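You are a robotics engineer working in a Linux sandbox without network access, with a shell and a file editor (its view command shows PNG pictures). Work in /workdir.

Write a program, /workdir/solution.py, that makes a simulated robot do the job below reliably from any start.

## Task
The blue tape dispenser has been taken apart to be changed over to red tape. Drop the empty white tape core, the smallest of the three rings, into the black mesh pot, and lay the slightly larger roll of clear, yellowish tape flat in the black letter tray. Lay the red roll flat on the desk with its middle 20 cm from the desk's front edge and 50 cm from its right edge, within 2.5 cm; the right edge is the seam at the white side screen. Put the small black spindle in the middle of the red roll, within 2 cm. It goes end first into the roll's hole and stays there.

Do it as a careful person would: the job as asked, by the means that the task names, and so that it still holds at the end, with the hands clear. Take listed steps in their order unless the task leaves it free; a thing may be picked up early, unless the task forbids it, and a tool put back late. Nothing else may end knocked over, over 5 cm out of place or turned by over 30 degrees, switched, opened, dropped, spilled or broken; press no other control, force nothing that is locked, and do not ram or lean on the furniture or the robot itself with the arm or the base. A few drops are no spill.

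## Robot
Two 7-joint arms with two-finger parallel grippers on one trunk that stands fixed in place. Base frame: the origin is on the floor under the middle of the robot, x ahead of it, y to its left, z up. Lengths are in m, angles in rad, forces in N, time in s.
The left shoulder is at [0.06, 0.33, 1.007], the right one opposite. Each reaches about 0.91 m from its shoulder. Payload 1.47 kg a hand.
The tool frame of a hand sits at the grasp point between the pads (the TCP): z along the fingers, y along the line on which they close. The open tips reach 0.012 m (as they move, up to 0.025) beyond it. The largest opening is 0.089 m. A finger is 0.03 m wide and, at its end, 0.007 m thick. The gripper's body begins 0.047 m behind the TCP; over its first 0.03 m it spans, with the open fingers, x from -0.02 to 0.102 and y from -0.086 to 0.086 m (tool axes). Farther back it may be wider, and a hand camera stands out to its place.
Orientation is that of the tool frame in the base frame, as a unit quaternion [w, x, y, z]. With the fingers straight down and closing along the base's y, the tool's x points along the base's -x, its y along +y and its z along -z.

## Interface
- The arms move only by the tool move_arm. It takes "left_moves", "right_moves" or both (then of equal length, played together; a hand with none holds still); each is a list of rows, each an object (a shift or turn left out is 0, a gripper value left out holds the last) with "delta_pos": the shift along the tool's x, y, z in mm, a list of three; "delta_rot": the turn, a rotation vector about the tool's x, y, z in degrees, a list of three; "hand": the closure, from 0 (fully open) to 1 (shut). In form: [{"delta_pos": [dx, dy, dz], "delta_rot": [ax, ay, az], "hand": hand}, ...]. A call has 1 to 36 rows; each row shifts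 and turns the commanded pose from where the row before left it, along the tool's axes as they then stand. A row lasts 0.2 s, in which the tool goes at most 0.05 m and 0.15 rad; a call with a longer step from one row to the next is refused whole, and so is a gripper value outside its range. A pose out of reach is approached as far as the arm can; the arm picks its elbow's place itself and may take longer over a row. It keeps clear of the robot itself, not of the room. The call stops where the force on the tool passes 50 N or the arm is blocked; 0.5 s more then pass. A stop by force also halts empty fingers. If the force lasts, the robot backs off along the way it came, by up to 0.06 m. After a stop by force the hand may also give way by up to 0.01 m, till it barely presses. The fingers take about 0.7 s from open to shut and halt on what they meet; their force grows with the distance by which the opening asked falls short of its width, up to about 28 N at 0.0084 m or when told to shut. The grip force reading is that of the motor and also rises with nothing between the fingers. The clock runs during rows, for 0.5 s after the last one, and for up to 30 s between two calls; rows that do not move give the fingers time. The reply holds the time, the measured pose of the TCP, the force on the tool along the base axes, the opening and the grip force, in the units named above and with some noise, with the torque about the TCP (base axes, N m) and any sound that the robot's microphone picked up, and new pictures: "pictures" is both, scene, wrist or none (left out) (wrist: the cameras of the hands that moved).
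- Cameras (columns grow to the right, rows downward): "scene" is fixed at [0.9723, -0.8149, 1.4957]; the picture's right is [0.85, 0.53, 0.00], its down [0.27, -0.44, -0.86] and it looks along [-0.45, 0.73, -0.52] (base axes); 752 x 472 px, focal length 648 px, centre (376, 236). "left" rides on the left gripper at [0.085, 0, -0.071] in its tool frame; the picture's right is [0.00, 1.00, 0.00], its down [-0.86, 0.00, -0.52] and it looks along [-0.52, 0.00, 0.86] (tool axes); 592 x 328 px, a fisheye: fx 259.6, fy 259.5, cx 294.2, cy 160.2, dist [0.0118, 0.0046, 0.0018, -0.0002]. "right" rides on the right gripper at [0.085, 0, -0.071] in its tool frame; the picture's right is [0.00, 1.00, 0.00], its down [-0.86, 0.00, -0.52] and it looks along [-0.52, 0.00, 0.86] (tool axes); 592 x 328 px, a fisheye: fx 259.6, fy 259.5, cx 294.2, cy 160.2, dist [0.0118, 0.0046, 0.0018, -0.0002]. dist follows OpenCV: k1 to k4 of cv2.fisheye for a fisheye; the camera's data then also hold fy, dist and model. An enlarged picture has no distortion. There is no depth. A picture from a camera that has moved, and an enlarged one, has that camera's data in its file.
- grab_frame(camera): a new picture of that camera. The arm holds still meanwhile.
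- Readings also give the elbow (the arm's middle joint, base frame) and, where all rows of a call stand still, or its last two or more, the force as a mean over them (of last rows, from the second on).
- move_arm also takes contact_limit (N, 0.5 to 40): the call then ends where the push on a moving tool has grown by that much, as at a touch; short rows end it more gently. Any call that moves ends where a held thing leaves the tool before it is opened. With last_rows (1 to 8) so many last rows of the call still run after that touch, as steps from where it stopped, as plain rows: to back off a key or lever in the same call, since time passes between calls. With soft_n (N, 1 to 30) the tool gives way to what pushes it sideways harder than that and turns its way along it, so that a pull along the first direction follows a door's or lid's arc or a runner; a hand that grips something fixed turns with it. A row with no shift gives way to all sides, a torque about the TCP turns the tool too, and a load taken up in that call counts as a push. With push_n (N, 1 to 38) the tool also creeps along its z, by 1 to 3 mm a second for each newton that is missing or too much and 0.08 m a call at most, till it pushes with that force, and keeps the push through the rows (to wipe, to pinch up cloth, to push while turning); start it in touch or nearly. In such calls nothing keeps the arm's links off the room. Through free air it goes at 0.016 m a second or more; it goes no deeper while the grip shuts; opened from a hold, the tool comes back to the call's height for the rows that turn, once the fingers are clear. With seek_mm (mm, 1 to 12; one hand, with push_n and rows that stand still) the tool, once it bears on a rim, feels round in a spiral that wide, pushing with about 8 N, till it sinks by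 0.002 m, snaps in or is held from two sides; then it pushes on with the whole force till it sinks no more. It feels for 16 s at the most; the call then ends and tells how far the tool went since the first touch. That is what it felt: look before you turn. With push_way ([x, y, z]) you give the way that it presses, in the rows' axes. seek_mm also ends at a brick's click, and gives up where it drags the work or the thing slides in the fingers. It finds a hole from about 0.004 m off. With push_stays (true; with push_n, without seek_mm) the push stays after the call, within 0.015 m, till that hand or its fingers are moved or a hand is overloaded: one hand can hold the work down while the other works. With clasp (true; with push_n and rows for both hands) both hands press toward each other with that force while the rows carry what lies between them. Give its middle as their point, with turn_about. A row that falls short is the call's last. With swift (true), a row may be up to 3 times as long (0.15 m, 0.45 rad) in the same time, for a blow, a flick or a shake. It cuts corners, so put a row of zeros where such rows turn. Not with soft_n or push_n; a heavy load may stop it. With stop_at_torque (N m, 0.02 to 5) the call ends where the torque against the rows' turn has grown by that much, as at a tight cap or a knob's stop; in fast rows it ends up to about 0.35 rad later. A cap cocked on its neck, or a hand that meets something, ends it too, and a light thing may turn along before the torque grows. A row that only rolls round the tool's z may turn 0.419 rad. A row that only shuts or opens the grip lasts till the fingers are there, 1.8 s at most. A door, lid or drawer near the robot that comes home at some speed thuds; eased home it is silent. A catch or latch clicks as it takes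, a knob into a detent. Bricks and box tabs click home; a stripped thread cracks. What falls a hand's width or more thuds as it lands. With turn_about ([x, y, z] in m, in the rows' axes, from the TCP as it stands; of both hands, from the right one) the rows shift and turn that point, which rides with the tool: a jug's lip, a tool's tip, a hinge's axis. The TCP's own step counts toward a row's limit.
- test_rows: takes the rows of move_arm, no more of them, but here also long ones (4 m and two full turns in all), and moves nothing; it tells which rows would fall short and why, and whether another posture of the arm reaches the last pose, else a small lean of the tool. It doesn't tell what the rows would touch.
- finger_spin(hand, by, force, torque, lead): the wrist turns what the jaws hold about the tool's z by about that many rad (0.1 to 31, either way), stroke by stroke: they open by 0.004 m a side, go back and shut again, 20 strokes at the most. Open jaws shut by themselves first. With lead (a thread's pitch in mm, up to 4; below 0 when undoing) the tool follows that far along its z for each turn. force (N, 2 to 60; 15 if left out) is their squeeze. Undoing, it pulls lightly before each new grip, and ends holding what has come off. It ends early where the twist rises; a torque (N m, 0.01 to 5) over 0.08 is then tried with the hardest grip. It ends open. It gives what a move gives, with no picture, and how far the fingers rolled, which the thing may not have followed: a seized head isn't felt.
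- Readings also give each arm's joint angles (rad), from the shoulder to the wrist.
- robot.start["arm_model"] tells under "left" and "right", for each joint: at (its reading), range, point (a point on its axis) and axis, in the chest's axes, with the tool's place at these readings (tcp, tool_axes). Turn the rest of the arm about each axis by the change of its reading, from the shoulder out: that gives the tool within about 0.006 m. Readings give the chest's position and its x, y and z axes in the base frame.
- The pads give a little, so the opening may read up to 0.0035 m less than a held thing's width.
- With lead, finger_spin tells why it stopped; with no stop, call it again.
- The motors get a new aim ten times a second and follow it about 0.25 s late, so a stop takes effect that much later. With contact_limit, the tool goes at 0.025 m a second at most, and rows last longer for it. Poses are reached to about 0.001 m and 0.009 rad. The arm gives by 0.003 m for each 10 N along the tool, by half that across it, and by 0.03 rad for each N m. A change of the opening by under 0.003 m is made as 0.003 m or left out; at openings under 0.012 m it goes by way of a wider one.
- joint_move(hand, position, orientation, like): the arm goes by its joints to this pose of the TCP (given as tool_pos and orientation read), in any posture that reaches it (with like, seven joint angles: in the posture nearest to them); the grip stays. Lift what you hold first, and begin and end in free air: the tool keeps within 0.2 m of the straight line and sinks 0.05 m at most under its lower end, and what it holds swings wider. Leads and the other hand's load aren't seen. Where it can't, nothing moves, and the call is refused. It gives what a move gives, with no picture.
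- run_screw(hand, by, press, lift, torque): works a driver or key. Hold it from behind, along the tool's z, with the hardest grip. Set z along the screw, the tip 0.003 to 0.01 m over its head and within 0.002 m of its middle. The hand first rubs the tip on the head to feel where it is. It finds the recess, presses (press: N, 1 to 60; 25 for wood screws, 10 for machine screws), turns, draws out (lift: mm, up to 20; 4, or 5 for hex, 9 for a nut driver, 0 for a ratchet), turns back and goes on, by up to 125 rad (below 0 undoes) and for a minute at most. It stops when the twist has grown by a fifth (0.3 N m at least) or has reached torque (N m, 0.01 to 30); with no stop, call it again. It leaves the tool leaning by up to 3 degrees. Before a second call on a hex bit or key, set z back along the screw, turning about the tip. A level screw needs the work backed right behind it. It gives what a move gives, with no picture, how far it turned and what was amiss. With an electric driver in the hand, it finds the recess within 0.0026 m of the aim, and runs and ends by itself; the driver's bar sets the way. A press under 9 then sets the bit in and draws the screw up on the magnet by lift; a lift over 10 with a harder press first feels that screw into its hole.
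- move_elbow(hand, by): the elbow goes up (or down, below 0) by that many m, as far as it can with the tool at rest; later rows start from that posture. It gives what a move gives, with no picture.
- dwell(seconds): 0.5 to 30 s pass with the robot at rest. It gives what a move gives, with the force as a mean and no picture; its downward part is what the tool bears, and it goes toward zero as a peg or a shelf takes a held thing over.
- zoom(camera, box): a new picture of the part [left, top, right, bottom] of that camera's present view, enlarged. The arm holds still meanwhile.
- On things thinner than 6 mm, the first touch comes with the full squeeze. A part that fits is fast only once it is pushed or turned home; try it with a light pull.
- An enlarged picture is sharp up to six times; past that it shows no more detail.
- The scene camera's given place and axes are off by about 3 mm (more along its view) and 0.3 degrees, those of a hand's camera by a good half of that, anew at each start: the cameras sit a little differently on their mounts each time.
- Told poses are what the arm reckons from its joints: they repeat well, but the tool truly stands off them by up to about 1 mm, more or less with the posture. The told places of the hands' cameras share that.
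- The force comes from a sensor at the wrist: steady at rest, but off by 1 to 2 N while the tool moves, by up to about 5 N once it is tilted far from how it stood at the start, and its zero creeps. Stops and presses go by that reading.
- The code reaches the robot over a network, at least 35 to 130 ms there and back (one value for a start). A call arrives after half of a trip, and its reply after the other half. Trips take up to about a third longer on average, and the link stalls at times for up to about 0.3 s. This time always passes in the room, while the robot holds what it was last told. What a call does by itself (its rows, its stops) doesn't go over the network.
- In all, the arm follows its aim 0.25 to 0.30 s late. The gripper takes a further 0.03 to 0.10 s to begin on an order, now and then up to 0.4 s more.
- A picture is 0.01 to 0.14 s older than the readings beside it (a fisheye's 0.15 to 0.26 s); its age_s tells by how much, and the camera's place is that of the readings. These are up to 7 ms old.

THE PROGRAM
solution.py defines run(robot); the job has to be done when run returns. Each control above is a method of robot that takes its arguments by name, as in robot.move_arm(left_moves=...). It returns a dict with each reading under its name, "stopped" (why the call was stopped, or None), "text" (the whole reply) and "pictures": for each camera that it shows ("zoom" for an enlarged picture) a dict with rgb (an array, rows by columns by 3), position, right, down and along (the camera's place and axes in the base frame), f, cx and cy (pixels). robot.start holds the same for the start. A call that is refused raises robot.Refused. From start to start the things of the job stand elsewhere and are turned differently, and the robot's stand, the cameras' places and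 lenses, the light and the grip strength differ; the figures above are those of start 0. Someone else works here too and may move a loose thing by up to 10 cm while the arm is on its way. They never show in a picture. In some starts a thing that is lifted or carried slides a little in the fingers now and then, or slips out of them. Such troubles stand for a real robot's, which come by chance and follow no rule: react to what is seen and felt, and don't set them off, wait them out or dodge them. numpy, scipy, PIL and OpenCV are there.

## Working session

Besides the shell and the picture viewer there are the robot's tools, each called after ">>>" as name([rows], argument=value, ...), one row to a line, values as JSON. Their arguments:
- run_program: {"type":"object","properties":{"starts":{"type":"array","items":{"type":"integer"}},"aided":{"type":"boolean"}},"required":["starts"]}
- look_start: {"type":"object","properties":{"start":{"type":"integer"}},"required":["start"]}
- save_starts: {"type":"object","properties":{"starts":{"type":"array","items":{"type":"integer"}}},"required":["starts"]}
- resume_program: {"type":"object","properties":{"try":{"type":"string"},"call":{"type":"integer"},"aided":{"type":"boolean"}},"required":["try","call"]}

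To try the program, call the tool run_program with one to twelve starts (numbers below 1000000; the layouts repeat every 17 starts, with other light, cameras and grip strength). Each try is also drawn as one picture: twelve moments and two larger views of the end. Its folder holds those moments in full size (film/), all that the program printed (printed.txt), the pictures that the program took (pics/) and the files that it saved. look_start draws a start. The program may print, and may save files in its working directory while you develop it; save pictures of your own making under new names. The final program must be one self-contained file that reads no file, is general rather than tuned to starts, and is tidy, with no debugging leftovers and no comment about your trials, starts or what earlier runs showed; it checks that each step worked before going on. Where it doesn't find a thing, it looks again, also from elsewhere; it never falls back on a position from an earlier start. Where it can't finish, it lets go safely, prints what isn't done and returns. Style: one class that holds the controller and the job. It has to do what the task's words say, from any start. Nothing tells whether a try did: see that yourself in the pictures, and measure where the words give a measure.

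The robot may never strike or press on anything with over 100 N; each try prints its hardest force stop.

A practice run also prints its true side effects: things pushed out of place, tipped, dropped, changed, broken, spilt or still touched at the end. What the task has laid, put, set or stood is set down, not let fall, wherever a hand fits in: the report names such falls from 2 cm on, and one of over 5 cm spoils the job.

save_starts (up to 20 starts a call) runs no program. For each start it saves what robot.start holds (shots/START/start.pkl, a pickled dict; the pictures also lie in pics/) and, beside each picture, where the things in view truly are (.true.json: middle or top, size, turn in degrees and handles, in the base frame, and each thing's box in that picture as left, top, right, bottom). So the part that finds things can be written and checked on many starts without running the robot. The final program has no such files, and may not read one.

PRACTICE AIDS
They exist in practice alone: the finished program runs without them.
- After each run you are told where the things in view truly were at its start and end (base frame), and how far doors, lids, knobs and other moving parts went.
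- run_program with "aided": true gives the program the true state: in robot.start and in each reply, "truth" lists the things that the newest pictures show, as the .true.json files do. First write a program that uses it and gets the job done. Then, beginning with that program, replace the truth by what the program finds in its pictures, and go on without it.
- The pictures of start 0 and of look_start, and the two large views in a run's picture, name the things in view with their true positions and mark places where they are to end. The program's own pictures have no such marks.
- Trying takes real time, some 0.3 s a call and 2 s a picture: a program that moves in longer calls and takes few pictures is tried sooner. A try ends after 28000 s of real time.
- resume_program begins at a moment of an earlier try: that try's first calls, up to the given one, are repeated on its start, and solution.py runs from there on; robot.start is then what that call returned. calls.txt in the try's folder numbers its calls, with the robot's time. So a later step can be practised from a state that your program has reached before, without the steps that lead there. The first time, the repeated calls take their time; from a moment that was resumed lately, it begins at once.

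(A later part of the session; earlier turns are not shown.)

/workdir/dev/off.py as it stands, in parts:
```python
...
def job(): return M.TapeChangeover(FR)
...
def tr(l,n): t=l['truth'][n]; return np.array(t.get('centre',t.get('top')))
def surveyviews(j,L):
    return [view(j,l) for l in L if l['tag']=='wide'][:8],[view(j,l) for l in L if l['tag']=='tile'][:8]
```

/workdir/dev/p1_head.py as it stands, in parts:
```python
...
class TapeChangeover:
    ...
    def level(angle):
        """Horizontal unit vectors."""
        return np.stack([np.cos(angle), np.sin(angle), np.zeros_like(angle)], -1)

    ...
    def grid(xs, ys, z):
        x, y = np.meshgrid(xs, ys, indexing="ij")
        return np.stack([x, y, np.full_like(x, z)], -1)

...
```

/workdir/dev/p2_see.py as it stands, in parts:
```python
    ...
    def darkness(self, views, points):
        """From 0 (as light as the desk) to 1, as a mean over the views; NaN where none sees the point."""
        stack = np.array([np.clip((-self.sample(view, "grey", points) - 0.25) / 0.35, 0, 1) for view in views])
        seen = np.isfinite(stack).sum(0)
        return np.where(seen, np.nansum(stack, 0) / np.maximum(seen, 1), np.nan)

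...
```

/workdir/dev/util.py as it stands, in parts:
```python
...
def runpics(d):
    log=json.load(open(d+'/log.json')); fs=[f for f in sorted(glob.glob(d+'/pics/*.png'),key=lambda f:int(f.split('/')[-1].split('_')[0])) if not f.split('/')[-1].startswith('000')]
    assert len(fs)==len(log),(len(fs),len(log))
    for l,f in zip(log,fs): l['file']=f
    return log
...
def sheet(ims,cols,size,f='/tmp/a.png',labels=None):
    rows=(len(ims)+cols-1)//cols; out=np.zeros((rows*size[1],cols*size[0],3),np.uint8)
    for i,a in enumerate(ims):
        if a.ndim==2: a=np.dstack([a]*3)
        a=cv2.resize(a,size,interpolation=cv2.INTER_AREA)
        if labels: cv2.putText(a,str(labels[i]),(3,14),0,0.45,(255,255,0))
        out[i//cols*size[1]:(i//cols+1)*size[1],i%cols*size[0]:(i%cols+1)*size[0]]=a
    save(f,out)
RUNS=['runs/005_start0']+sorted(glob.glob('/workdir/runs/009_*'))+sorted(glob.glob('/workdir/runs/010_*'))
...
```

```bash
cd /workdir; cat dev/p1_head.py
```

```text
"""Sorts the parts of a tape dispenser on a desk with a two-armed robot.

A pose is [x, y, z, heading, lean, roll] of the TCP. The heading is the way that the hand
camera's side faces, and a positive lean swings the fingers towards that side.
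"""
import itertools

import cv2
import numpy as np
from scipy import ndimage, optimize
from scipy.spatial.transform import Rotation

UP = np.array([0.0, 0.0, 1.0])
SIDE = {"left": 1, "right": -1}

# The robot.
SHOULDER = {hand: np.array([0.06, 0.33 * side, 1.007]) for hand, side in SIDE.items()}
UPPER_ARM, FOREARM, WRIST_OFFSET, HAND_LENGTH = 0.298, 0.351, 0.076, 0.247
LONGEST_STRETCH = 0.635
CAMERA = np.array([0.085, 0.0, -0.071])
FULL_GAP, PAD_HALF_WIDTH = 0.089, 0.016

# The furniture and the things.
DESK = 0.75
SCREEN_START, SCREEN_HEIGHT, SCREEN_THICKNESS = 0.25, 0.18, 0.012
TRAY_HALF, TRAY_HEIGHT, FLOOR_THICKNESS = np.array([0.1275, 0.1725]), 0.065, 0.004
POT_RADIUS, POT_HEIGHT = 0.04, 0.098
RING_HEIGHT = 0.012
RING_WALLS = ((0.0129, 0.0136), (0.0163, 0.01725))
SPINDLE_HALF, BARREL_HALF, PIN_RADIUS = 0.015, 0.0105, 0.0022
BARREL_RADIUS, BARREL_END_RADIUS, BARREL_BORE = 0.0123, 0.012, 0.0105
WIDTH = {"core": 0.0345, "clear": 0.042, "red": 0.0465, "spindle": 0.0245}
RINGS = ("core", "clear", "red")

# The red roll's place, from the desk's front edge and from its right edge.
GOAL_FROM_FRONT, GOAL_FROM_RIGHT = 0.20, 0.50


class TapeChangeover:
    """The controller and the job. A step that fails raises RuntimeError and is tried again."""

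    def __init__(self, robot):
        self.robot = robot
        self.state = dict(robot.start)
        self.mounts = {hand: self.camera_mount(hand) for hand in SIDE}
        self.holding = dict.fromkeys(SIDE)
        self.front = None
        self.seam = None
        self.tray = None
        self.pot = None
        self.places = {}
        self.spindle_axis = UP
        self.clutter = None

    # ---------------------------------------------------------------- geometry

    @staticmethod
    def wrap(angle):
        return (angle + np.pi) % (2 * np.pi) - np.pi

    @staticmethod
    def unit(vectors):
        return vectors / np.maximum(np.linalg.norm(vectors, axis=-1, keepdims=True), 1e-12)

    @staticmethod
    def level(angle):
        """Horizontal unit vectors."""
        return np.stack([np.cos(angle), np.sin(angle), np.zeros_like(angle)], -1)

    @staticmethod
    def apart(a, b):
        """Horizontal distance."""
        return float(np.hypot(a[0] - b[0], a[1] - b[1]))

    @staticmethod
    def grid(xs, ys, z):
        x, y = np.meshgrid(xs, ys, indexing="ij")
        return np.stack([x, y, np.full_like(x, z)], -1)

    @staticmethod
    def axes(pose):
        """The tool's axes, as columns, at a pose."""
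        return Rotation.from_euler("ZYX", [pose[3], -pose[4], np.pi + pose[5]]).as_matrix()

    @staticmethod
    def bearing(hand, point):
        return np.arctan2(point[1] - SHOULDER[hand][1], point[0] - SHOULDER[hand][0])

    def frame(self, hand):
        """The measured place and axes of a tool."""
        w, x, y, z = self.state[hand + "_orientation"]
        return np.array(self.state[hand + "_tool_pos"]), Rotation.from_quat([x, y, z, w]).as_matrix()

    def pose(self, hand):
        """The measured pose, its heading unwound as the last joint stands."""
        place, axes = self.frame(hand)
        heading, pitch, roll = Rotation.from_matrix(axes).as_euler("ZYX")
        about = self.bearing(hand, place) + SIDE[hand] * self.state[hand + "_joint angles"][6]
        return np.array([*place, about + self.wrap(heading - about), -pitch, self.wrap(roll - np.pi)])

    def gap(self, hand):
        return self.state[hand + "_finger_gap"]

    @staticmethod
    def fingertip(gap):
        """How far the tips reach beyond the TCP at an opening."""
        return np.sqrt(0.055 ** 2 - (gap / 2 - 0.009) ** 2) - 0.030

    def hand_parts(self, gap):
        """Points on the hand's parts in tool axes: those that its camera sees, and the others."""
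        tip, half = self.fingertip(gap), gap / 2
        knee_y = np.interp(gap, [0, 0.025, 0.049, FULL_GAP], [0.055, 0.063, 0.074, 0.087])
        knee_z = np.interp(gap, [0, 0.025, 0.049, FULL_GAP], [-0.038, -0.042, -0.049, -0.066])
        finger = [(0.016, half, half + 0.007, tip - 0.039, tip),
                  (0.008, half, half + 0.014, tip - 0.040, tip - 0.008),
                  (0.014, half + 0.002, half + 0.018, -0.050, tip - 0.038),
                  (0.007, half + 0.015, (half + 0.018 + knee_y) / 2, -0.060, (tip + knee_z) / 2 - 0.012),
                  (0.007, 0.050, knee_y, knee_z - 0.020, knee_z + 0.012)]
        seen = [(-x, x, s * y0, s * y1, z0, z1) for s in (-1, 1) for x, y0, y1, z0, z1 in finger]
        seen.append((-0.024, 0.030, -0.052, 0.052, -0.090, -0.047))
        others = [(-0.040, 0.040, -0.052, 0.052, -0.150, -0.090), (-0.057, -0.030, -0.018, 0.018, -0.120, -0.080),
                  (0.075, 0.110, -0.022, 0.022, -0.100, -0.066), (0.030, 0.080, -0.012, 0.012, -0.120, -0.090),
                  (-0.045, 0.045, -0.045, 0.045, -0.300, -0.150)]
        return [self.box_points(box, 0.008) for box in seen], [self.box_points(box, 0.016) for box in others]

    @staticmethod
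    def box_points(box, spacing):
        """Points on a box's two x faces and its far z face."""
        ticks = [np.linspace(a, b, int(abs(b - a) / spacing) + 2) for a, b in zip(box[::2], box[1::2])]
        points = np.stack(np.meshgrid(*ticks, indexing="ij"), -1)
        keep = np.ones(points.shape[:3], bool)
        keep[1:-1, 1:-1, :-1] = False
        return points[keep]

    def from_front(self, points):
        """Distance behind the desk's front edge."""
        offset, angle = self.front
        return np.asarray(points)[..., :2] @ self.level(angle)[:2] - offset

    def desk_point(self, depth, across, z=DESK):
        """The point so far behind the front edge and so far to the left along it."""
        offset, angle = self.front
        depth, across = np.asarray(depth)[..., None], np.asarray(across)[..., None]
        return (offset + depth) * self.level(angle) + across * self.level(angle + np.pi / 2) + z * UP

    @staticmethod
    def outside_box(points, box, half):
        """Signed horizontal distance from a rectangle that stands at (x, y, yaw)."""
        dx, dy = points[..., 0] - box[0], points[..., 1] - box[1]
        u = np.abs(dx * np.cos(box[2]) + dy * np.sin(box[2])) - half[0]
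        v = np.abs(dy * np.cos(box[2]) - dx * np.sin(box[2])) - half[1]
        return np.hypot(np.maximum(u, 0), np.maximum(v, 0)) + np.minimum(np.maximum(u, v), 0)

    def in_tray(self, point):
        return self.outside_box(np.asarray(point), self.tray, TRAY_HALF) < 0

    def in_pot(self, point):
        return self.apart(point, self.pot) < POT_RADIUS

    def ground(self, point):
        """Height of what a thing at this place lies on."""
        return DESK + FLOOR_THICKNESS * (self.in_tray(point) or self.in_pot(point))

    # ---------------------------------------------------------------- cameras

    def call(self, control, **arguments):
        reply = getattr(self.robot, control)(**arguments)
        self.state.update(reply)
        return reply

    def camera_mount(self, hand):
        """A hand camera's data in its tool's axes."""
        place, axes = self.frame(hand)
        mount = dict(self.robot.start["pictures"][hand])
        mount["position"] = axes.T @ (mount["position"] - place)
        mount.update({name: axes.T @ mount[name] for name in ("right", "down", "along")})
        return mount

    @staticmethod
    def project(camera, points):
        offset = np.asarray(points) - camera["position"]
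        x, y, z = offset @ camera["right"], offset @ camera["down"], offset @ camera["along"]
        if camera.get("model") == "fisheye":
            radius = np.maximum(np.hypot(x, y), 1e-9)
            angle = np.arctan2(radius, z)
            scale = angle * np.polyval([*camera["dist"][::-1], 1.0], angle ** 2) / radius
        else:
            scale = 1 / np.maximum(z, 1e-3)
        return np.stack([camera["cx"] + camera["f"] * x * scale,
                         camera["cy"] + camera.get("fy", camera["f"]) * y * scale], -1)

    def sample(self, view, layer, points):
        """A picture layer's values where these points appear; NaN where they are not seen."""
        pixels = np.clip(self.project(view, points), -10, 2000).astype(np.float32)
        shape = pixels.shape[:-1]
        values = cv2.remap(view[layer], pixels.reshape(-1, shape[-1], 2), None, cv2.INTER_LINEAR,
                           borderMode=cv2.BORDER_CONSTANT, borderValue=(np.nan,) * 3)
        return values.reshape(shape + view[layer].shape[2:])

    def develop(self, picture, hand):
        """Adds log brightness and log colour, both relative to the desk, with the hand blanked out."""
        view = dict(picture)
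        rgb = cv2.GaussianBlur(picture["rgb"].astype(np.float32) + 5, (0, 0), 0.6)
        hidden = np.zeros(rgb.shape[:2], np.uint8)
        place, axes = self.frame(hand)
        for part in self.hand_parts(self.gap(hand))[0]:
            outline = cv2.convexHull(np.clip(self.project(view, place + part @ axes.T), -9000, 9000).astype(np.int32))
            cv2.fillConvexPoly(hidden, outline, 1)
            cv2.polylines(hidden, [outline], True, 1, int(view["f"] * 0.04))
        if view.get("model") == "fisheye":
            rows, columns = np.indices(hidden.shape)
            hidden[np.hypot(columns - view["cx"], rows - view["cy"]) > 1.08 * view["f"]] = 1
        view["bare"] = np.log(rgb.mean(2))
        view["colour"] = np.where(hidden[..., None], np.nan, np.log(rgb))
        desk = self.sample(view, "colour", self.grid(np.arange(0.36, 1.0, 0.006), np.arange(-0.6, 0.7, 0.006), DESK))
        desk = desk[np.isfinite(desk[..., 0])]
        if len(desk) < 20:
            desk = np.log(rgb[::8, ::8]).reshape(-1, 3)
        brightness = desk.mean(1)
        white = np.median(desk[np.abs(brightness - np.percentile(brightness, 80, method="nearest")) < 0.1], 0)
        view["colour"] -= white
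        view["grey"] = np.where(hidden, np.nan, view["bare"] - white.mean())
        return view

    def frame_view(self, hand):
        """The hand camera's whole picture."""
        return self.develop(self.call("grab_frame", camera=hand)["pictures"][hand], hand)

    def zoom_view(self, hand, point, span):
        """An enlarged picture, about span wide, round a point."""
        place, axes = self.frame(hand)
        camera = dict(self.mounts[hand], position=place + axes @ self.mounts[hand]["position"])
        camera.update({name: axes @ camera[name] for name in ("right", "down", "along")})
        height, width = camera["rgb"].shape[:2]
        half = max(camera["f"] * np.arctan2(span / 2, np.linalg.norm(point - camera["position"])), width / 12)
        u, v = np.clip(self.project(camera, point), 20, [width - 20, height - 20])
        tall = min(half / 2, v, height - v)
        box = [max(u - half, 0), v - tall, min(u + half, width), v + tall]
        return self.develop(self.call("zoom", camera=hand, box=[int(b) for b in box])["pictures"]["zoom"], hand)
```

```bash
cd /workdir; cat dev/p2_see.py; cat dev/off.py dev/util.py; cat /tmp/t1.py
```

```text
    # ---------------------------------------------------------------- fitting outlines

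    def circle(self, centre, radius, axis=UP, count=72):
        """Points on a circle, its tangents there, and the ways outward."""
        first = self.unit(np.cross(axis, [0.6, 0.8, 0.0]) + 1e-9 * UP)
        second = np.cross(axis, first)
        angles = np.linspace(0, 2 * np.pi, count, endpoint=False)[:, None]
        outward = np.cos(angles) * first + np.sin(angles) * second
        return centre + radius * outward, np.cos(angles) * second - np.sin(angles) * first, outward

    def segment(self, start, end, outward, count):
        """Points on a straight edge, in the same form as a circle's."""
        points = np.linspace(start, end, count + 2)[1:-1]
        return points, np.tile(self.unit(end - start), (count, 1)), np.tile(outward, (count, 1))

    def ring_edges(self, view, top, axis=UP):
        """The two white walls on a ring's upper face. An edge's third part points to its bright side."""
        edges = []
        for inner, outer in RING_WALLS:
            points, tangents, outward = self.circle(top, outer, axis)
            edges += [self.circle(top, inner, axis), (points, tangents, -outward)]
        return edges

    def spindle_edges(self, view, centre, axis):
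        """The spindle's outline and the bore in the end that faces the camera."""
        sight = self.unit(view["position"] - centre)
        axis = axis if axis @ sight >= 0 else -axis
        across = self.unit(np.cross(axis, sight) + 1e-9)
        edges = []
        for end in (1, -1):
            points, tangents, outward = self.circle(centre + end * BARREL_HALF * axis, BARREL_END_RADIUS, axis)
            shown = end * np.sum(outward * (view["position"] - points), 1) < 0
            edges.append((points[shown], tangents[shown], (points - centre)[shown]))
            side = centre + end * BARREL_RADIUS * across
            edges.append(self.segment(side - 0.007 * axis, side + 0.007 * axis, end * across,
                                      2 + int(12 * np.linalg.norm(np.cross(axis, sight)))))
            if axis @ sight < 0.3:
                for way in (across, -across):
                    foot = centre + PIN_RADIUS * way + end * (SPINDLE_HALF - 0.002) * axis
                    edges.append(self.segment(foot, foot + end * 0.002 * axis, way, 4))
        if axis @ sight > 0.25:
            edges.append(self.circle(centre + BARREL_HALF * axis, BARREL_BORE, axis))
        return edges

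    def pot_edges(self, view, centre):
        """Both sides of the pot's rim and the outline of its bottom."""
        top = np.array([*centre, DESK + POT_HEIGHT - 0.001])
        points, tangents, outward = self.circle(top, POT_RADIUS - 0.004)
        return [self.circle(top, POT_RADIUS), (points, tangents, -outward),
                self.circle(np.array([*centre, DESK + FLOOR_THICKNESS]), POT_RADIUS - 0.001)]

    def tray_edges(self, view, tray):
        """The tray's outline: of each wall the foot if it faces the camera, else the top."""
        edges = []
        for wall in range(4):
            outward, along = self.level(tray[2] + wall * np.pi / 2), self.level(tray[2] + (wall + 1) * np.pi / 2)
            middle = np.array([*tray[:2], DESK]) + TRAY_HALF[wall % 2] * outward
            facing = (view["position"] - middle) @ outward > 0
            middle[2] += 0.003 if facing else TRAY_HEIGHT
            half = TRAY_HALF[1 - wall % 2] * along
            edges.append(self.segment(middle - half, middle + half, outward + (-UP if facing else UP) * 0.5, 24))
        return edges

    def contrast(self, view, edges, step, layer="grey"):
        """How much brighter the picture is a step to the bright side of each edge point than to the other."""
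        points, tangents, bright = (np.concatenate(part) for part in zip(*edges))
        across = self.unit(np.cross(tangents, view["position"] - points))
        across *= step * np.sign(np.sum(across * bright, 1, keepdims=True))
        values = self.sample(view, layer, np.stack([points + across, points - across]))
        return values[0] - values[1]

    def match(self, views, outline, values, step, strong, layer="grey"):
        """How well an outline is borne out by the pictures, from -1 to 1."""
        contrast = np.concatenate([self.contrast(view, outline(view, values), step, layer) for view in views])
        seen = np.isfinite(contrast)
        return float(np.tanh(contrast[seen] / strong).sum() / max(seen.sum(), 0.25 * len(contrast)))

    def fit(self, views, outline, values, scales, steps, strong, layer="grey"):
        """Shifts an outline's values to the best match, with ever finer steps; gives them and the match."""
        values, score = np.array(values, float), 0.0
        for step in steps:
            simplex = values + np.vstack([np.zeros(len(values)), np.diag(scales) * step])
            result = optimize.minimize(lambda v: -self.match(views, outline, v, step, strong, layer), values,
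                                       method="Nelder-Mead", options={"initial_simplex": simplex, "xatol": step / 8,
                                                                      "fatol": 1e-3, "maxfev": 60 * len(values)})
            values, score = result.x, -result.fun
        return values, score

    # ---------------------------------------------------------------- finding things

    @staticmethod
    def band(inner, outer, spacing):
        """A kernel that averages over a ring."""
        ticks = np.arange(-int(0.032 / spacing) if outer < 0.032 else -int(outer / spacing) - 1, 1) * spacing
        ticks = np.concatenate([ticks, -ticks[-2::-1]])
        radius = np.hypot(*np.meshgrid(ticks, ticks))
        kernel = np.clip(np.minimum(radius - inner, outer - radius) / spacing + 0.5, 0, 1)
        return (kernel / kernel.sum()).astype(np.float32)

    @staticmethod
    def peaks(scores, points, least, size):
        """The points of a map's local maxima, best first."""
        found = np.argwhere((scores > least) & (scores == ndimage.maximum_filter(scores, size)))
        return [points[tuple(index)] for index in sorted(found, key=lambda index: -scores[tuple(index)])]

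    def plan_grid(self, centre, half, spacing, z):
        ticks = np.arange(-half, half, spacing)
        return self.grid(centre[0] + ticks, centre[1] + ticks, z)

    def darkness(self, views, points):
        """From 0 (as light as the desk) to 1, as a mean over the views; NaN where none sees the point."""
        stack = np.array([np.clip((-self.sample(view, "grey", points) - 0.25) / 0.35, 0, 1) for view in views])
        seen = np.isfinite(stack).sum(0)
        return np.where(seen, np.nansum(stack, 0) / np.maximum(seen, 1), np.nan)

    def find_front(self, views):
        """The desk's front edge: the long line where the dark floor gives way to the light top."""
        xs, ys = np.arange(0.2, 0.62, 0.002), np.arange(-0.6, 0.7, 0.01)
        rise = np.zeros((len(xs), len(ys)))
        for view in views:
            grey = self.sample(view, "grey", self.grid(xs, ys, DESK))
            rise[2:-2] += np.nan_to_num(np.clip(grey[4:] - grey[:-4], -0.1, 0.3) * (grey[4:] > -0.35))
        lines = []
        for angle in np.radians(np.arange(-12, 12.1, 0.25)):
            rows = (xs[:, None] - np.tan(angle) * ys - xs[0]) / 0.002
            total = ndimage.map_coordinates(rise, [rows, np.broadcast_to(np.arange(len(ys)), rows.shape)], order=1)
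            total = ndimage.gaussian_filter1d(total.mean(1), 1)
            lines.append((total.max(), xs[total.argmax()] * np.cos(angle), angle))
        strength, offset, angle = max(lines)
        return (offset, angle) if strength > 0.08 else None

    def find_tray(self, views, centre, half):
        """The tray's (x, y, yaw) within half of a centre, and its match."""
        spacing = 0.006
        points = self.plan_grid(centre, half + 0.25, spacing, DESK + 0.02)
        dark = np.nan_to_num(self.darkness(views, points) - 0.4) * (self.from_front(points) > 0)
        local = self.plan_grid((0, 0), 0.25, spacing, 0)
        guesses = []
        for yaw in np.radians(np.arange(0, 180, 4)):
            distance = self.outside_box(local, (0, 0, yaw), TRAY_HALF)
            kernel = (distance < 0) * np.where(distance > -0.03, 1.0, 0.3) - ((distance > 0) & (distance < 0.03))
            scores = cv2.filter2D(dark.astype(np.float32), -1, kernel.astype(np.float32), borderType=cv2.BORDER_CONSTANT)
            scores[np.abs(points[..., :2] - centre[:2]).max(-1) > half] = -np.inf
            guesses.append((scores.max(), *points.reshape(-1, 3)[scores.argmax(), :2], yaw))
        return self.fit(views, self.tray_edges, max(guesses)[1:], (1, 1, 6), (0.012, 0.006, 0.003), 0.4)

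    def find_pot(self, views, centre, half):
        """The pot's (x, y) within half of a centre, and its match."""
        spacing = 0.003
        points = self.plan_grid(centre, half + 0.06, spacing, DESK + FLOOR_THICKNESS)
        dark = np.nan_to_num(self.darkness(views, points)).astype(np.float32) * (self.from_front(points) > 0)
        scores = (cv2.filter2D(dark, -1, self.band(-1, 0.035, spacing))
                  - cv2.filter2D(dark, -1, self.band(0.044, 0.056, spacing)))
        scores[self.outside_box(points, self.tray, TRAY_HALF) < 0.02] = 0
        fits = [(None, 0.0)]
        for guess in self.peaks(scores, points, 0.2, 15)[:3]:
            showing = [view for view in views if np.isfinite(self.sample(view, "grey", guess[None]))[0]]
            showing.sort(key=lambda view: self.apart(view["position"], guess))
            if showing:
                fits.append(self.fit(showing[:3], self.pot_edges, guess[:2], (1, 1), (0.004, 0.002), 0.4))
        return max(fits, key=lambda fit: fit[1])

    def hidden_by_tray(self, view, points):
        heights = np.linspace(0, TRAY_HEIGHT, 5) / (view["position"][2] - DESK)
        return np.any([self.outside_box(points + share * (view["position"] - points), self.tray, TRAY_HALF) < 0.005
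                       for share in heights], 0)

    def find_seam(self, views):
        """Where the desk's right edge crosses the front edge: by the dark seam, else by the screen on it."""
        across = np.arange(-0.8, -0.15, 0.001)
        seam, screen = np.zeros(len(across)), np.zeros(len(across))
        for view in views:
            points = self.desk_point(*np.meshgrid(np.arange(0.005, SCREEN_START, 0.005), across, indexing="ij"))
            grey = np.where(self.hidden_by_tray(view, points), np.nan, self.sample(view, "grey", points))
            sides = np.minimum(np.roll(grey, 3, 1), np.roll(grey, -3, 1))
            seam += np.nansum(np.clip((sides - grey - 0.08) / 0.15, 0, 1) * (sides > -0.5), 0)
            depths = np.arange(SCREEN_START + 0.05, SCREEN_START + 0.25, 0.005)
            grey = self.sample(view, "grey", self.desk_point(*np.meshgrid(depths, across, indexing="ij"),
                                                             DESK + SCREEN_HEIGHT))
            sides = np.maximum(np.roll(grey, 10, 1), np.roll(grey, -10, 1))
            screen += np.nansum(np.clip((grey - sides) / 0.15, 0, 1) * (grey > 0), 0)
        seam, screen = ndimage.gaussian_filter1d(seam, 1), ndimage.gaussian_filter1d(screen, 4)
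        if screen.max() > 12:
            seam[np.abs(across - across[screen.argmax()]) > 0.025] = 0
            return across[(seam if seam.max() > 4 else screen).argmax()]
        return across[seam.argmax()] if seam.max() > 10 else None

    def ring_tints(self, view, top):
        """How red a ring's outer part is, and how yellow the part just outside its core."""
        away = self.unit((top - view["position"]) * [1, 1, 0])

        def colours(radii, far_side):
            rounds = [self.circle(top, radius) for radius in radii]
            points = np.concatenate([points[outward @ away > far_side] for points, _, outward in rounds])
            values = self.sample(view, "colour", points)
            values = values[np.isfinite(values[:, 0])]
            return np.median(values, 0) if len(values) else np.zeros(3)

        around = colours((0.027, 0.029), -0.2)
        outer, inner = colours((0.0219, 0.0225), -0.2), colours((0.0186, 0.0193, 0.020), -0.2)
        red = max((outer[0] - outer[1]) / 0.2, (outer[0] - max(around[0], 0)) / 0.2 * (outer[0] - outer[1] > 0.02))
        yellow = ((inner[1] - inner[2]) - (around[1] - around[2])) / 0.05
        return red, yellow

    def ring_name(self, view, top):
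        red, yellow = self.ring_tints(view, top)
        return "red" if red > 1 else "clear" if yellow > 1 else "core"

    def find_rings(self, view, centre, half, z=DESK + RING_HEIGHT):
        """(match, middle of the upper face) of the rings that lie flat within half of a centre."""
        spacing = np.clip(np.linalg.norm(view["position"] - [*centre[:2], z]) / view["f"], 0.0003, 0.0006)
        points = self.plan_grid(centre, half + 0.02, spacing, z)
        grey = np.nan_to_num(self.sample(view, "grey", points))
        groove = self.band(0.0143, 0.0157, spacing)
        scores = np.minimum(cv2.filter2D(grey, -1, self.band(0.0128, 0.0137, spacing) - groove),
                            cv2.filter2D(grey, -1, self.band(0.0162, 0.0173, spacing) - groove))
        rings = []
        for guess in self.peaks(scores, points, 0.04, int(0.03 / spacing))[:6]:
            top, score = self.fit([view], self.ring_edges, guess, (1, 1, 3), (0.0004,), 0.12)
            if score > 0.3 and abs(top[2] - z) < 0.03:
                rings.append((score, top))
        return rings

import sys,types,pickle,time,importlib
sys.path.insert(0,'/workdir/dev')
from util import *
from scipy.spatial.transform import Rotation
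src=''.join(open('/workdir/dev/'+f).read() for f in ['p1_head.py','p2_see.py','p3_act.py'] if glob.glob('/workdir/dev/'+f))
M=types.ModuleType('M'); exec(compile(src,'solution','exec'),M.__dict__)
class FR: start=pickle.load(open('/workdir/shots/0/start.pkl','rb'))
def job(): return M.TapeChangeover(FR)
def setstate(j,l):
    h=l['hand']; x,y,z,w=Rotation.from_matrix(l['R']).as_quat()
    j.state.update({h+'_tool_pos':l['tool'],h+'_orientation':[w,x,y,z],h+'_finger_gap':l['gap']})
def view(j,l):
    setstate(j,l); return j.develop(cam(l),l['hand'])
def tr(l,n): t=l['truth'][n]; return np.array(t.get('centre',t.get('top')))
def surveyviews(j,L):
    return [view(j,l) for l in L if l['tag']=='wide'][:8],[view(j,l) for l in L if l['tag']=='tile'][:8]
import json,cv2,numpy as np,sys
sys.path.insert(0,'/workdir/dev')
from base import *
def load(f):
    c=json.load(open(f.replace('.png','.json')))
    c={k:(np.array(v) if isinstance(v,list) else v) for k,v in c.items()}
    c['rgb']=cv2.imread(f)[...,::-1].copy()
    return c
def ortho(c,x0,x1,y0,y1,z,res):
    X,Y=np.meshgrid(np.arange(x0,x1,res),np.arange(y0,y1,res),indexing='ij')
    P=np.stack([X,Y,np.full_like(X,z)],-1)
    uv=proj(c,P).astype(np.float32)
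    return cv2.remap(c['rgb'],uv[...,0],uv[...,1],cv2.INTER_LINEAR)
def save(f,im): cv2.imwrite(f,im[...,::-1] if im.ndim==3 else im)
import glob
def runpics(d):
    log=json.load(open(d+'/log.json')); fs=[f for f in sorted(glob.glob(d+'/pics/*.png'),key=lambda f:int(f.split('/')[-1].split('_')[0])) if not f.split('/')[-1].startswith('000')]
    assert len(fs)==len(log),(len(fs),len(log))
    for l,f in zip(log,fs): l['file']=f
    return log
def cam(l):
    c={k:(np.array(v) if isinstance(v,list) else v) for k,v in l.items()}
    c['rgb']=cv2.imread(l['file'])[...,::-1].copy(); return c
def sheet(ims,cols,size,f='/tmp/a.png',labels=None):
    rows=(len(ims)+cols-1)//cols; out=np.zeros((rows*size[1],cols*size[0],3),np.uint8)
    for i,a in enumerate(ims):
        if a.ndim==2: a=np.dstack([a]*3)
        a=cv2.resize(a,size,interpolation=cv2.INTER_AREA)
        if labels: cv2.putText(a,str(labels[i]),(3,14),0,0.45,(255,255,0))
        out[i//cols*size[1]:(i//cols+1)*size[1],i%cols*size[0]:(i%cols+1)*size[0]]=a
    save(f,out)
RUNS=['runs/005_start0']+sorted(glob.glob('/workdir/runs/009_*'))+sorted(glob.glob('/workdir/runs/010_*'))
def gam(a,g=.5): return (255*(a/255.)**g).astype(np.uint8)
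from off import *
for d in RUNS:
    L=runpics(d); j=job(); t0=time.time(); W,T=surveyviews(j,L); l=[x for x in L if x['tag']=='tile'][7]
    j.front=j.find_front(T); desk=tr(l,'desk')
    j.tray,s=j.find_tray(W,np.array([.6,0]),.55); ty=np.radians(l['truth']['tray']['yaw'])
    j.pot,sp=j.find_pot(W,np.array([.6,.1]),.6)
    sm=j.find_seam(T)
    print(d[-9:],'front %.1f %.2f'%((j.front[0]-desk[0]+.29)*1000,np.degrees(j.front[1])),'tray',np.round((j.tray[:2]-tr(l,'tray')[:2])*1000),'%.1f %.2f'%(np.degrees(j.wrap(2*(j.tray[2]-ty))/2),s),'pot',np.round((j.pot-tr(l,'pot')[:2])*1000),'%.2f'%sp,'seam',sm and round((sm-desk[1]+.54)*1000),'t %.1f'%(time.time()-t0))
```

```bash
cd /workdir; cat dev/v0.py
```

```text
import numpy as np, cv2, json
from scipy.spatial.transform import Rotation
DESK=0.75
UP=np.array([0,0,1.])
SHOULDER={'left':np.array([.06,.33,1.007]),'right':np.array([.06,-.33,1.007])}
WIDTH={'core':.0345,'clear':.042,'red':.047,'spindle':.0245}
NAMES={'core':'empty tape core','clear':'clear tape roll','red':'red marking tape','spindle':'tape spindle','pot':'pen pot','tray':'letter tray','dispenser':'tape dispenser','eraser':'eraser','desk':'middle desk'}
def wrap(a): return (a+np.pi)%(2*np.pi)-np.pi
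class J:
    def __init__(s,robot):
        s.robot=robot; s.state=dict(robot.start); s.T={}; s.note(robot.start); s.log=[]
    def note(s,r):
        for t in r.get('truth') or []:
            o=s.T.get(t['name'])
            if o and 'centre' in t and t['name']!=getattr(s,'held',None) and t['name']!='tape end' and np.linalg.norm(np.array(t['centre'])-o['centre'])>.004: print('  !!',t['name'],o['centre'],'->',t['centre'],t.get('tilt'),'t',s.state['t'])
            s.T[t['name']]=t
    def tr(s,n): return np.array(s.T[NAMES[n]].get('centre',s.T[NAMES[n]].get('top')))
    def call(s,name,**kw):
        r=getattr(s.robot,name)(**kw); s.state.update(r); s.note(r); return r
    @staticmethod
    def axes(h,l):
        out=np.array([np.cos(h),np.sin(h),0]); x=out*np.cos(l)+UP*np.sin(l); z=out*np.sin(l)-UP*np.cos(l)
        return np.column_stack([x,np.cross(z,x),z])
    def frame(s,hand):
        w,x,y,z=s.state[hand+'_orientation']
        return np.array(s.state[hand+'_tool_pos']),Rotation.from_quat([x,y,z,w]).as_matrix()
    @staticmethod
    def bearing(hand,p):
        d=p[:2]-SHOULDER[hand][:2]; return np.arctan2(d[1],d[0])
    def pose(s,hand):
        p,R=s.frame(hand); h=np.arctan2(R[0,1],-R[1,1])
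        about=s.bearing(hand,p)+s.state[hand+'_joint angles'][6]*(1 if hand=='left' else -1)
        return np.array([*p,about+wrap(h-about),np.arctan2(R[2,0],-R[2,2])])
    def rows(s,hand,poses,step):
        p,R=s.frame(hand); a=s.pose(hand); rows=[]
        for b in poses:
            b=np.array(b,float); az=s.bearing(hand,b); b[3]=az+wrap(b[3]-az)
            n=int(max(np.linalg.norm(b[:3]-a[:3])/step,np.linalg.norm(b[3:]-a[3:])/0.13))+1
            for i in range(1,n+1):
                c=a+(b-a)*i/n; Q=s.axes(*c[3:])
                rows.append({'delta_pos':(R.T@(c[:3]-p)*1000).tolist(),'delta_rot':Rotation.from_matrix(R.T@Q).as_rotvec(degrees=True).tolist()})
                p,R=c[:3],Q
            a=b
        return rows
    def move(s,hand,*poses,step=0.04,quiet=0,**kw):
        rows=s.rows(hand,poses,step)+[{}]*2
        for i in range(0,len(rows),36):
            r=s.call('move_arm',**{hand+'_moves':[dict(x) or {'delta_pos':[0,0,0]} for x in rows[i:i+36]]},**kw)
            if r['stopped']: break
        e=s.pose(hand)-poses[-1]; e[3]=wrap(e[3])
        if not quiet and (r['stopped'] or np.abs(e[:3]).max()>0.004 or np.abs(e[3:]).max()>0.02):
            print('  move',hand,np.round(poses[-1],3),'err',np.round(e*1000,1),r['stopped'],r[hand+'_contact_force'],r[hand+'_joint angles'])
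        return r['stopped']
    def jaws(s,hand,gap):
        r=s.call('move_arm',**{hand+'_moves':[{'hand':float(np.clip(1-gap/0.089,0,1))}]})
        return r[hand+'_finger_gap']
    @staticmethod
    def project(c,P):
        d=np.asarray(P,float)-c['position']
        x,y,z=d@c['right'],d@c['down'],d@c['along']
        if c.get('model')=='fisheye':
            r=np.hypot(x,y); th=np.arctan2(r,z); k=c['dist']
            td=th*(1+k[0]*th**2+k[1]*th**4+k[2]*th**6+k[3]*th**8)/np.maximum(r,1e-9)
            return np.stack([c['cx']+c['f']*x*td,c['cy']+c['fy']*y*td],-1)
        return np.stack([c['cx']+c['f']*x/z,c['cy']+c['f']*y/z],-1)
    def lens(s,hand):
        c=dict(s.robot.start['pictures'][hand])
        if hand!='scene':
            w,x,y,z=s.robot.start[hand+'_orientation']; R0=Rotation.from_quat([x,y,z,w]).as_matrix(); p,R=s.frame(hand)
            c['position']=p+R@R0.T@(c['position']-s.robot.start[hand+'_tool_pos'])
            for k in('right','down','along'): c[k]=R@R0.T@c[k]
        return c
    def keep(s,tag,c,hand):
        n=len(s.log)
        d={k:(v.tolist() if isinstance(v,np.ndarray) else v) for k,v in c.items() if k!='rgb'}
        d.update(tag=tag,hand=hand,truth={k:s.T[v] for k,v in NAMES.items() if v in s.T})
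        if hand!='scene': d.update(tool=s.frame(hand)[0].tolist(),R=s.frame(hand)[1].tolist(),gap=s.state[hand+'_finger_gap'])
        s.log.append(d); json.dump(s.log,open('log.json','w'))
    def zoom(s,cam,P,span,tag):
        c=s.lens(cam); u,v=s.project(c,P); H,W=c['rgb'].shape[:2]
        half=max(c['f']*np.arctan(span/2/np.linalg.norm(P-c['position'])),W/12)
        hv=half*0.5
        box=[max(0,u-half),max(0,v-hv),min(W,u+half),min(H,v+hv)]
        if box[2]-box[0]<10 or box[3]-box[1]<10: return
        z=s.call('zoom',camera=cam,box=[int(b) for b in box])['pictures']['zoom']; s.keep(tag,z,cam); return z
    def grab(s,cam,tag):
        z=s.call('grab_frame',camera=cam)['pictures'][cam]; s.keep(tag,z,cam); return z
    @staticmethod
    def tip(g): return np.sqrt(.055**2-(g/2-.009)**2)-.030
    def parts(s,g):
        t=s.tip(g); h=g/2; ey=np.interp(g,[0,.025,.049,.089],[.055,.063,.074,.087]); ez=np.interp(g,[0,.025,.049,.089],[-.038,-.042,-.049,-.066])
        out=[]
        for m in(-1,1):
            out+=[(-.016,.016,m*h,m*(h+.007),t-.039,t),(-.008,.008,m*h,m*(h+.014),t-.04,t-.008),(-.014,.014,m*(h+.002),m*(h+.018),-.05,t-.038),
                  (-.007,.007,m*(h+.015),m*(h+.018+ey)/2,-.06,(t-.04+ez)/2+.008),(-.007,.007,m*.05,m*ey,ez-.02,ez+.012)]
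        return out+[(-.024,.03,-.052,.052,-.09,-.047),(-.04,.04,-.052,.052,-.15,-.09),(-.057,-.03,-.018,.018,-.12,-.08),(.075,.11,-.022,.022,-.1,-.066),(.03,.08,-.012,.012,-.12,-.09),(-.045,.045,-.045,.045,-.3,-.15)]
    def cloud(s,g):
        pts=[]
        for b in s.parts(g):
            ax=[np.linspace(b[i],b[i+1],int(abs(b[i+1]-b[i])/(.008 if b[5]>-.08 else .02))+2) for i in(0,2,4)]
            G=np.stack(np.meshgrid(*ax,indexing='ij'),-1); m=np.ones(G.shape[:3],bool); m[1:-1,:,:-1]=False
            pts.append(G[m])
        return np.vstack(pts)
    def obstacles(s,skip):
        o=[]
        for n in NAMES:
            if n in skip or n=='desk' or NAMES[n] not in s.T: continue
            t=s.T[NAMES[n]]; c=t['centre']; z=t['size']
            if n in('tray','dispenser','eraser'): o.append((c[0],c[1],np.radians(t['yaw']),z[0]/2,z[1]/2,0,DESK+z[2],n=='tray'))
            else: o.append((c[0],c[1],0,0,0,z[0]/2,DESK+z[2],False))
        return o
    @staticmethod
    def clearance(P,obs):
        best=1.
        for x,y,a,hx,hy,r,top,hollow in obs:
            dx,dy=P[:,0]-x,P[:,1]-y
            u=np.abs(dx*np.cos(a)+dy*np.sin(a))-hx; v=np.abs(dy*np.cos(a)-dx*np.sin(a))-hy
            d=np.hypot(np.maximum(u,0),np.maximum(v,0))+np.minimum(np.maximum(u,v),0)-r
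            if hollow: d=np.abs(d+.002)-.005
            dz=P[:,2]-top
            best=min(best,(np.hypot(np.maximum(d,0),np.maximum(dz,0))+np.minimum(np.maximum(d,dz),0)).min())
        return best
    def stretch(s,hand,pose):
        z=s.axes(*pose[3:])[:,2]; d=pose[:3]-.247*z-SHOULDER[hand]; a=d@z
        return np.hypot(a,np.sqrt(d@d-a*a)-.076)
    def hold_pose(s,xy,low,width,h,l):
        R=s.axes(h,l); side=-1 if l>=0 else 1
        inset=min(.016*np.cos(l),max(.006,.0035/max(np.tan(abs(l)),1e-3)))
        corner=np.array([xy[0]+side*inset*np.cos(h),xy[1]+side*inset*np.sin(h),low])
        return np.array([*(corner-R@[side*.016,0,s.tip(width)]),h,l])
    def options(s,hand,xy,low,width,gap,obs,l):
        C=np.vstack([s.cloud(gap),s.cloud(width)]); out=[]; az=s.bearing(hand,xy)
        for spin in np.radians(np.arange(-140,141,10)):
            p=s.hold_pose(xy,low,width,az+spin,l)
            if max(s.stretch(hand,p),s.stretch(hand,p+[0,0,.1,0,0]))>.635: continue
            c=s.clearance(p[:3]+C@s.axes(*p[3:]).T,obs)
            out.append((min(c,.015)*100+min(c,.04)*5-.1*abs(spin),c,p))
        return max(out,key=lambda o:o[0]) if out else None
    def plan(s,n,dest,low0,low1,skip):
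        best=None; w=WIDTH[n]
        for hand in SHOULDER:
            for l in np.radians([0,8,16,24,32,40]):
                a=s.options(hand,s.tr(n),low0,w,w+.018,s.obstacles([n]),l)
                b=s.options(hand,dest,low1,w,w+.012,s.obstacles([n]+skip),l)
                if a and b:
                    sc=a[0]+b[0]-1.5*l-s.stretch(hand,a[2])-s.stretch(hand,b[2])
                    if best is None or sc>best[0]: best=(sc,hand,a,b)
        print(n,best[1],'lean',round(np.degrees(best[2][2][4])),'clr',round(best[2][1],3),round(best[3][1],3))
        return best[1],best[2][2],best[3][2]
    def park(s,hand):
        m=1 if hand=='left' else -1; p=s.pose(hand); up=p.copy(); up[2]=max(p[2],.98)
        s.move(hand,up,np.array([.36,m*.52,1.08,0,.3]))
    def station(s,hand,xy,height,lean=.38):
        R=s.axes(0,lean)
        s.move(hand,np.array([*(np.array([*xy,DESK+height])-R@[.085,0,-.071]),0,lean]))
    def survey(s):
        s.park('left'); s.park('right'); s.grab('scene','scene')
        for hand,st in(('left',[(.48,.5),(.76,.5),(.76,.2),(.48,.2)]),('right',[(.48,-.4),(.76,-.4),(.76,-.1),(.48,-.1)])):
            for xy in st:
                s.station(hand,xy,.38); s.grab(hand,'wide'); s.zoom(hand,np.array([*xy,DESK]),.42,'tile')
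            s.park(hand)
    def carry(s,n,dest,low0,low1,skip=()):
        hand,a,b=s.plan(n,dest,low0,low1,list(skip)); w=WIDTH[n]
        s.park('left' if hand=='right' else 'right')
        hi=lambda p,z:np.array([p[0],p[1],z,p[3],p[4]])
        for k in range(3):
            s.move(hand,hi(s.pose(hand),max(.91,s.pose(hand)[2])),hi(a,.91)); old=s.tr(n)
            s.jaws(hand,w+.018)
            s.zoom(hand,old,.2,'hover '+n)
            s.move(hand,a+[0,0,.035,0,0]); s.zoom(hand,old,.09,'near '+n)
            if np.linalg.norm(s.tr(n)-old)<.002 and (k or np.linalg.norm(s.hold_pose(old,low0,w,*a[3:])-a)<.002): break
            print('MOVED',n,old,s.tr(n)); s.move(hand,hi(a,.91)); hand,a,b=s.plan(n,dest,low0,low1,list(skip))
        s.move(hand,a,step=.005,contact_limit=5)
        g=s.jaws(hand,0); st=s.state; s.held=NAMES[n]
        print('  gap',g,st[hand+'_grip_force'],s.T[NAMES[n]]['tilt'],'t',st['t'])
        off=s.axes(*a[3:]).T@(s.tr(n)-a[:3])
        top=max(.9,b[2]+.02)
        s.move(hand,hi(a,top),hi(b,top),step=.025) or s.move(hand,b+[0,0,.02,0,0],step=.025)
        if s.jaws(hand,0)<w-.006:
            s.call('dwell',seconds=2); s.grab(hand,'lost '+n); s.grab('scene','scene lost'); print('  LOST',n,s.T[NAMES[n]],s.pose(hand)); s.zoom('scene',s.tr(n),.15,'scene lost '+n)
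            s.move(hand,hi(s.pose(hand),.95)); s.jaws(hand,.089); s.station(hand,s.tr(n)[:2],.3); s.zoom(hand,s.tr(n),.25,'lost tile '+n)
            if 20<s.T[NAMES[n]]['tilt']<160: return
            return s.carry(n,dest,low0,low1,skip)
        p,R=s.frame(hand); s.zoom(hand,p+R@off,.1,'held '+n)
        print('  held',st[hand+'_finger_gap'],np.round((R.T@(s.tr(n)-p)-off)*1000,1),s.T[NAMES[n]]['tilt'])
        if n=='core': s.move(hand,b,step=.01)
        else:
            s.move(hand,b+[0,0,.005,0,0],step=.005,contact_limit=3,quiet=1) or s.move(hand,b-[0,0,.006,0,0],step=.001,contact_limit=3,quiet=1)
            z=s.pose(hand)[2]-b[2]
            if n=='spindle': s.call('move_arm',**{hand+'_moves':[{'delta_pos':[0,0,0]}]*10},push_n=14,push_way=(s.frame(hand)[1].T@-UP).tolist())
            print('  down',round(z*1000,1),round((s.pose(hand)[2]-b[2])*1000,1))
        s.jaws(hand,w+.012); s.move(hand,hi(b,.93),step=.02)
        s.zoom(hand,np.array([*dest[:2],DESK+.01]),.15,'done '+n); s.held=None
        print('  end',s.T[NAMES[n]]['centre'],s.T[NAMES[n]]['tilt'],np.round(dest,3))
        s.jaws(hand,.089)
    def run(s):
        s.survey()
        s.zoom('scene',s.tr('desk')+[-.1,0,0],.6,'scene desk')
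        s.carry('core',s.tr('pot'),DESK+.0015,DESK+.098,['pot'])
        s.carry('clear',s.tr('tray'),DESK+.0015,DESK+.0035)
        s.carry('red',s.tr('desk')+[-.09,-.04,0],DESK+.0015,DESK+.0015)
        s.carry('spindle',s.tr('red'),DESK+.0135,DESK+.0135,['red'])
        s.park('left'); s.park('right'); s.grab('scene','scene end')
        s.zoom('scene',s.tr('red'),.1,'scene red')
def run(robot): J(robot).run()
```

```bash
cd /workdir; sed -i '1i import sys; sys.path.insert(0,"/workdir/dev")' /tmp/t1.py; timeout 550 python3 /tmp/t1.py
```

```text
05_start0 front 0.0 0.00 tray [4. 0.] 0.4 0.67 pot [1. 2.] 0.41 seam -3 t 1.6
09_start1 front 2.0 0.00 tray [ 1. -2.] -0.3 0.68 pot [2. 2.] 0.44 seam None t 1.6
09_start2 front -0.0 -0.50 tray [-0.  2.] -0.1 0.72 pot [ 2. -4.] 0.37 seam 3 t 1.6
09_start3 front 0.0 0.00 tray [-4. -1.] 0.4 0.67 pot [1. 1.] 0.55 seam 2 t 1.8
09_start4 front 0.0 0.00 tray [ 30. -53.] -88.9 0.41 pot [1. 2.] 0.51 seam -1 t 1.7
09_start5 front -2.0 -0.25 tray [-0.  1.] 0.1 0.72 pot [-0.  1.] 0.45 seam 1 t 1.9
09_start6 front 0.0 0.00 tray [ 48. -42.] -89.7 0.38 pot [-0. -1.] 0.32 seam -4 t 1.6
09_start7 front 2.0 0.00 tray [ 2. 46.] 0.1 0.31 pot [ 1. -2.] 0.49 seam 0 t 1.9
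09_start9 front 2.0 0.00 tray [ 0. -6.] 0.4 0.62 pot [2. 1.] 0.49 seam None t 2.1
start1028 front 2.0 0.00 tray [ 1. -0.] -0.2 0.71 pot [ 2. -2.] 0.39 seam -1 t 2.0
start1030 front 0.0 0.00 tray [-1. -3.] 0.2 0.58 pot [ 2. -5.] 0.44 seam 0 t 2.1
start1031 front 2.0 0.00 tray [3. 0.] -0.1 0.83 pot [1. 0.] 0.41 seam 0 t 2.3
start1032 front 2.0 0.25 tray [-1.  1.] -0.1 0.70 pot [ 0. -3.] 0.39 seam -1 t 2.2
start1033 front 2.0 0.00 tray [ 3. -1.] 0.1 0.81 pot [1. 0.] 0.53 seam -1 t 2.0
start1034 front 0.0 0.00 tray [ 38. -52.] 89.4 0.50 pot [-0.  2.] 0.41 seam -1 t 2.3
start1035 front 0.0 0.00 tray [ 0. 24.] 0.3 0.40 pot [-3.  1.] 0.35 seam -1 t 1.9
start1036 front 2.0 -0.25 tray [46. -4.] -85.6 0.15 pot [2. 3.] 0.38 seam 5 t 1.9
```

```bash
cd /workdir; cat > /tmp/t2.py <<'E'
import sys; sys.path.insert(0,"/workdir/dev")
from off import *
ims=[];lab=[]
for d in RUNS:
    if not any(d.endswith(s) for s in ['start4','start6','start7','1034','1035','1036','start1','start9']): continue
    L=runpics(d); j=job(); W,T=surveyviews(j,L); l=[x for x in L if x['tag']=='tile'][7]
    P=j.grid(np.arange(0.25,1.1,.003),np.arange(-.7,.75,.003),.77)
    dk=np.nan_to_num(j.darkness(W,P),nan=.5)
    im=np.dstack([(255*(1-dk)).astype(np.uint8)]*3).copy()
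    c=tr(l,'tray'); ty=np.radians(l['truth']['tray']['yaw'])
    pts=[c[:2]+a*.1275*j.level(ty)[:2]+b*.1725*j.level(ty+np.pi/2)[:2] for a,b in[(1,1),(1,-1),(-1,-1),(-1,1)]]
    cv2.polylines(im,[np.array([[(p[1]+.7)/.003,(p[0]-.25)/.003] for p in pts]).astype(np.int32)],True,(255,0,0),1)
    ims.append(im[::-1,::-1].copy()); lab.append(d[-9:])
sheet(ims,3,(483,283),labels=lab)
E
python3 /tmp/t2.py
```

```text
(no output)
```

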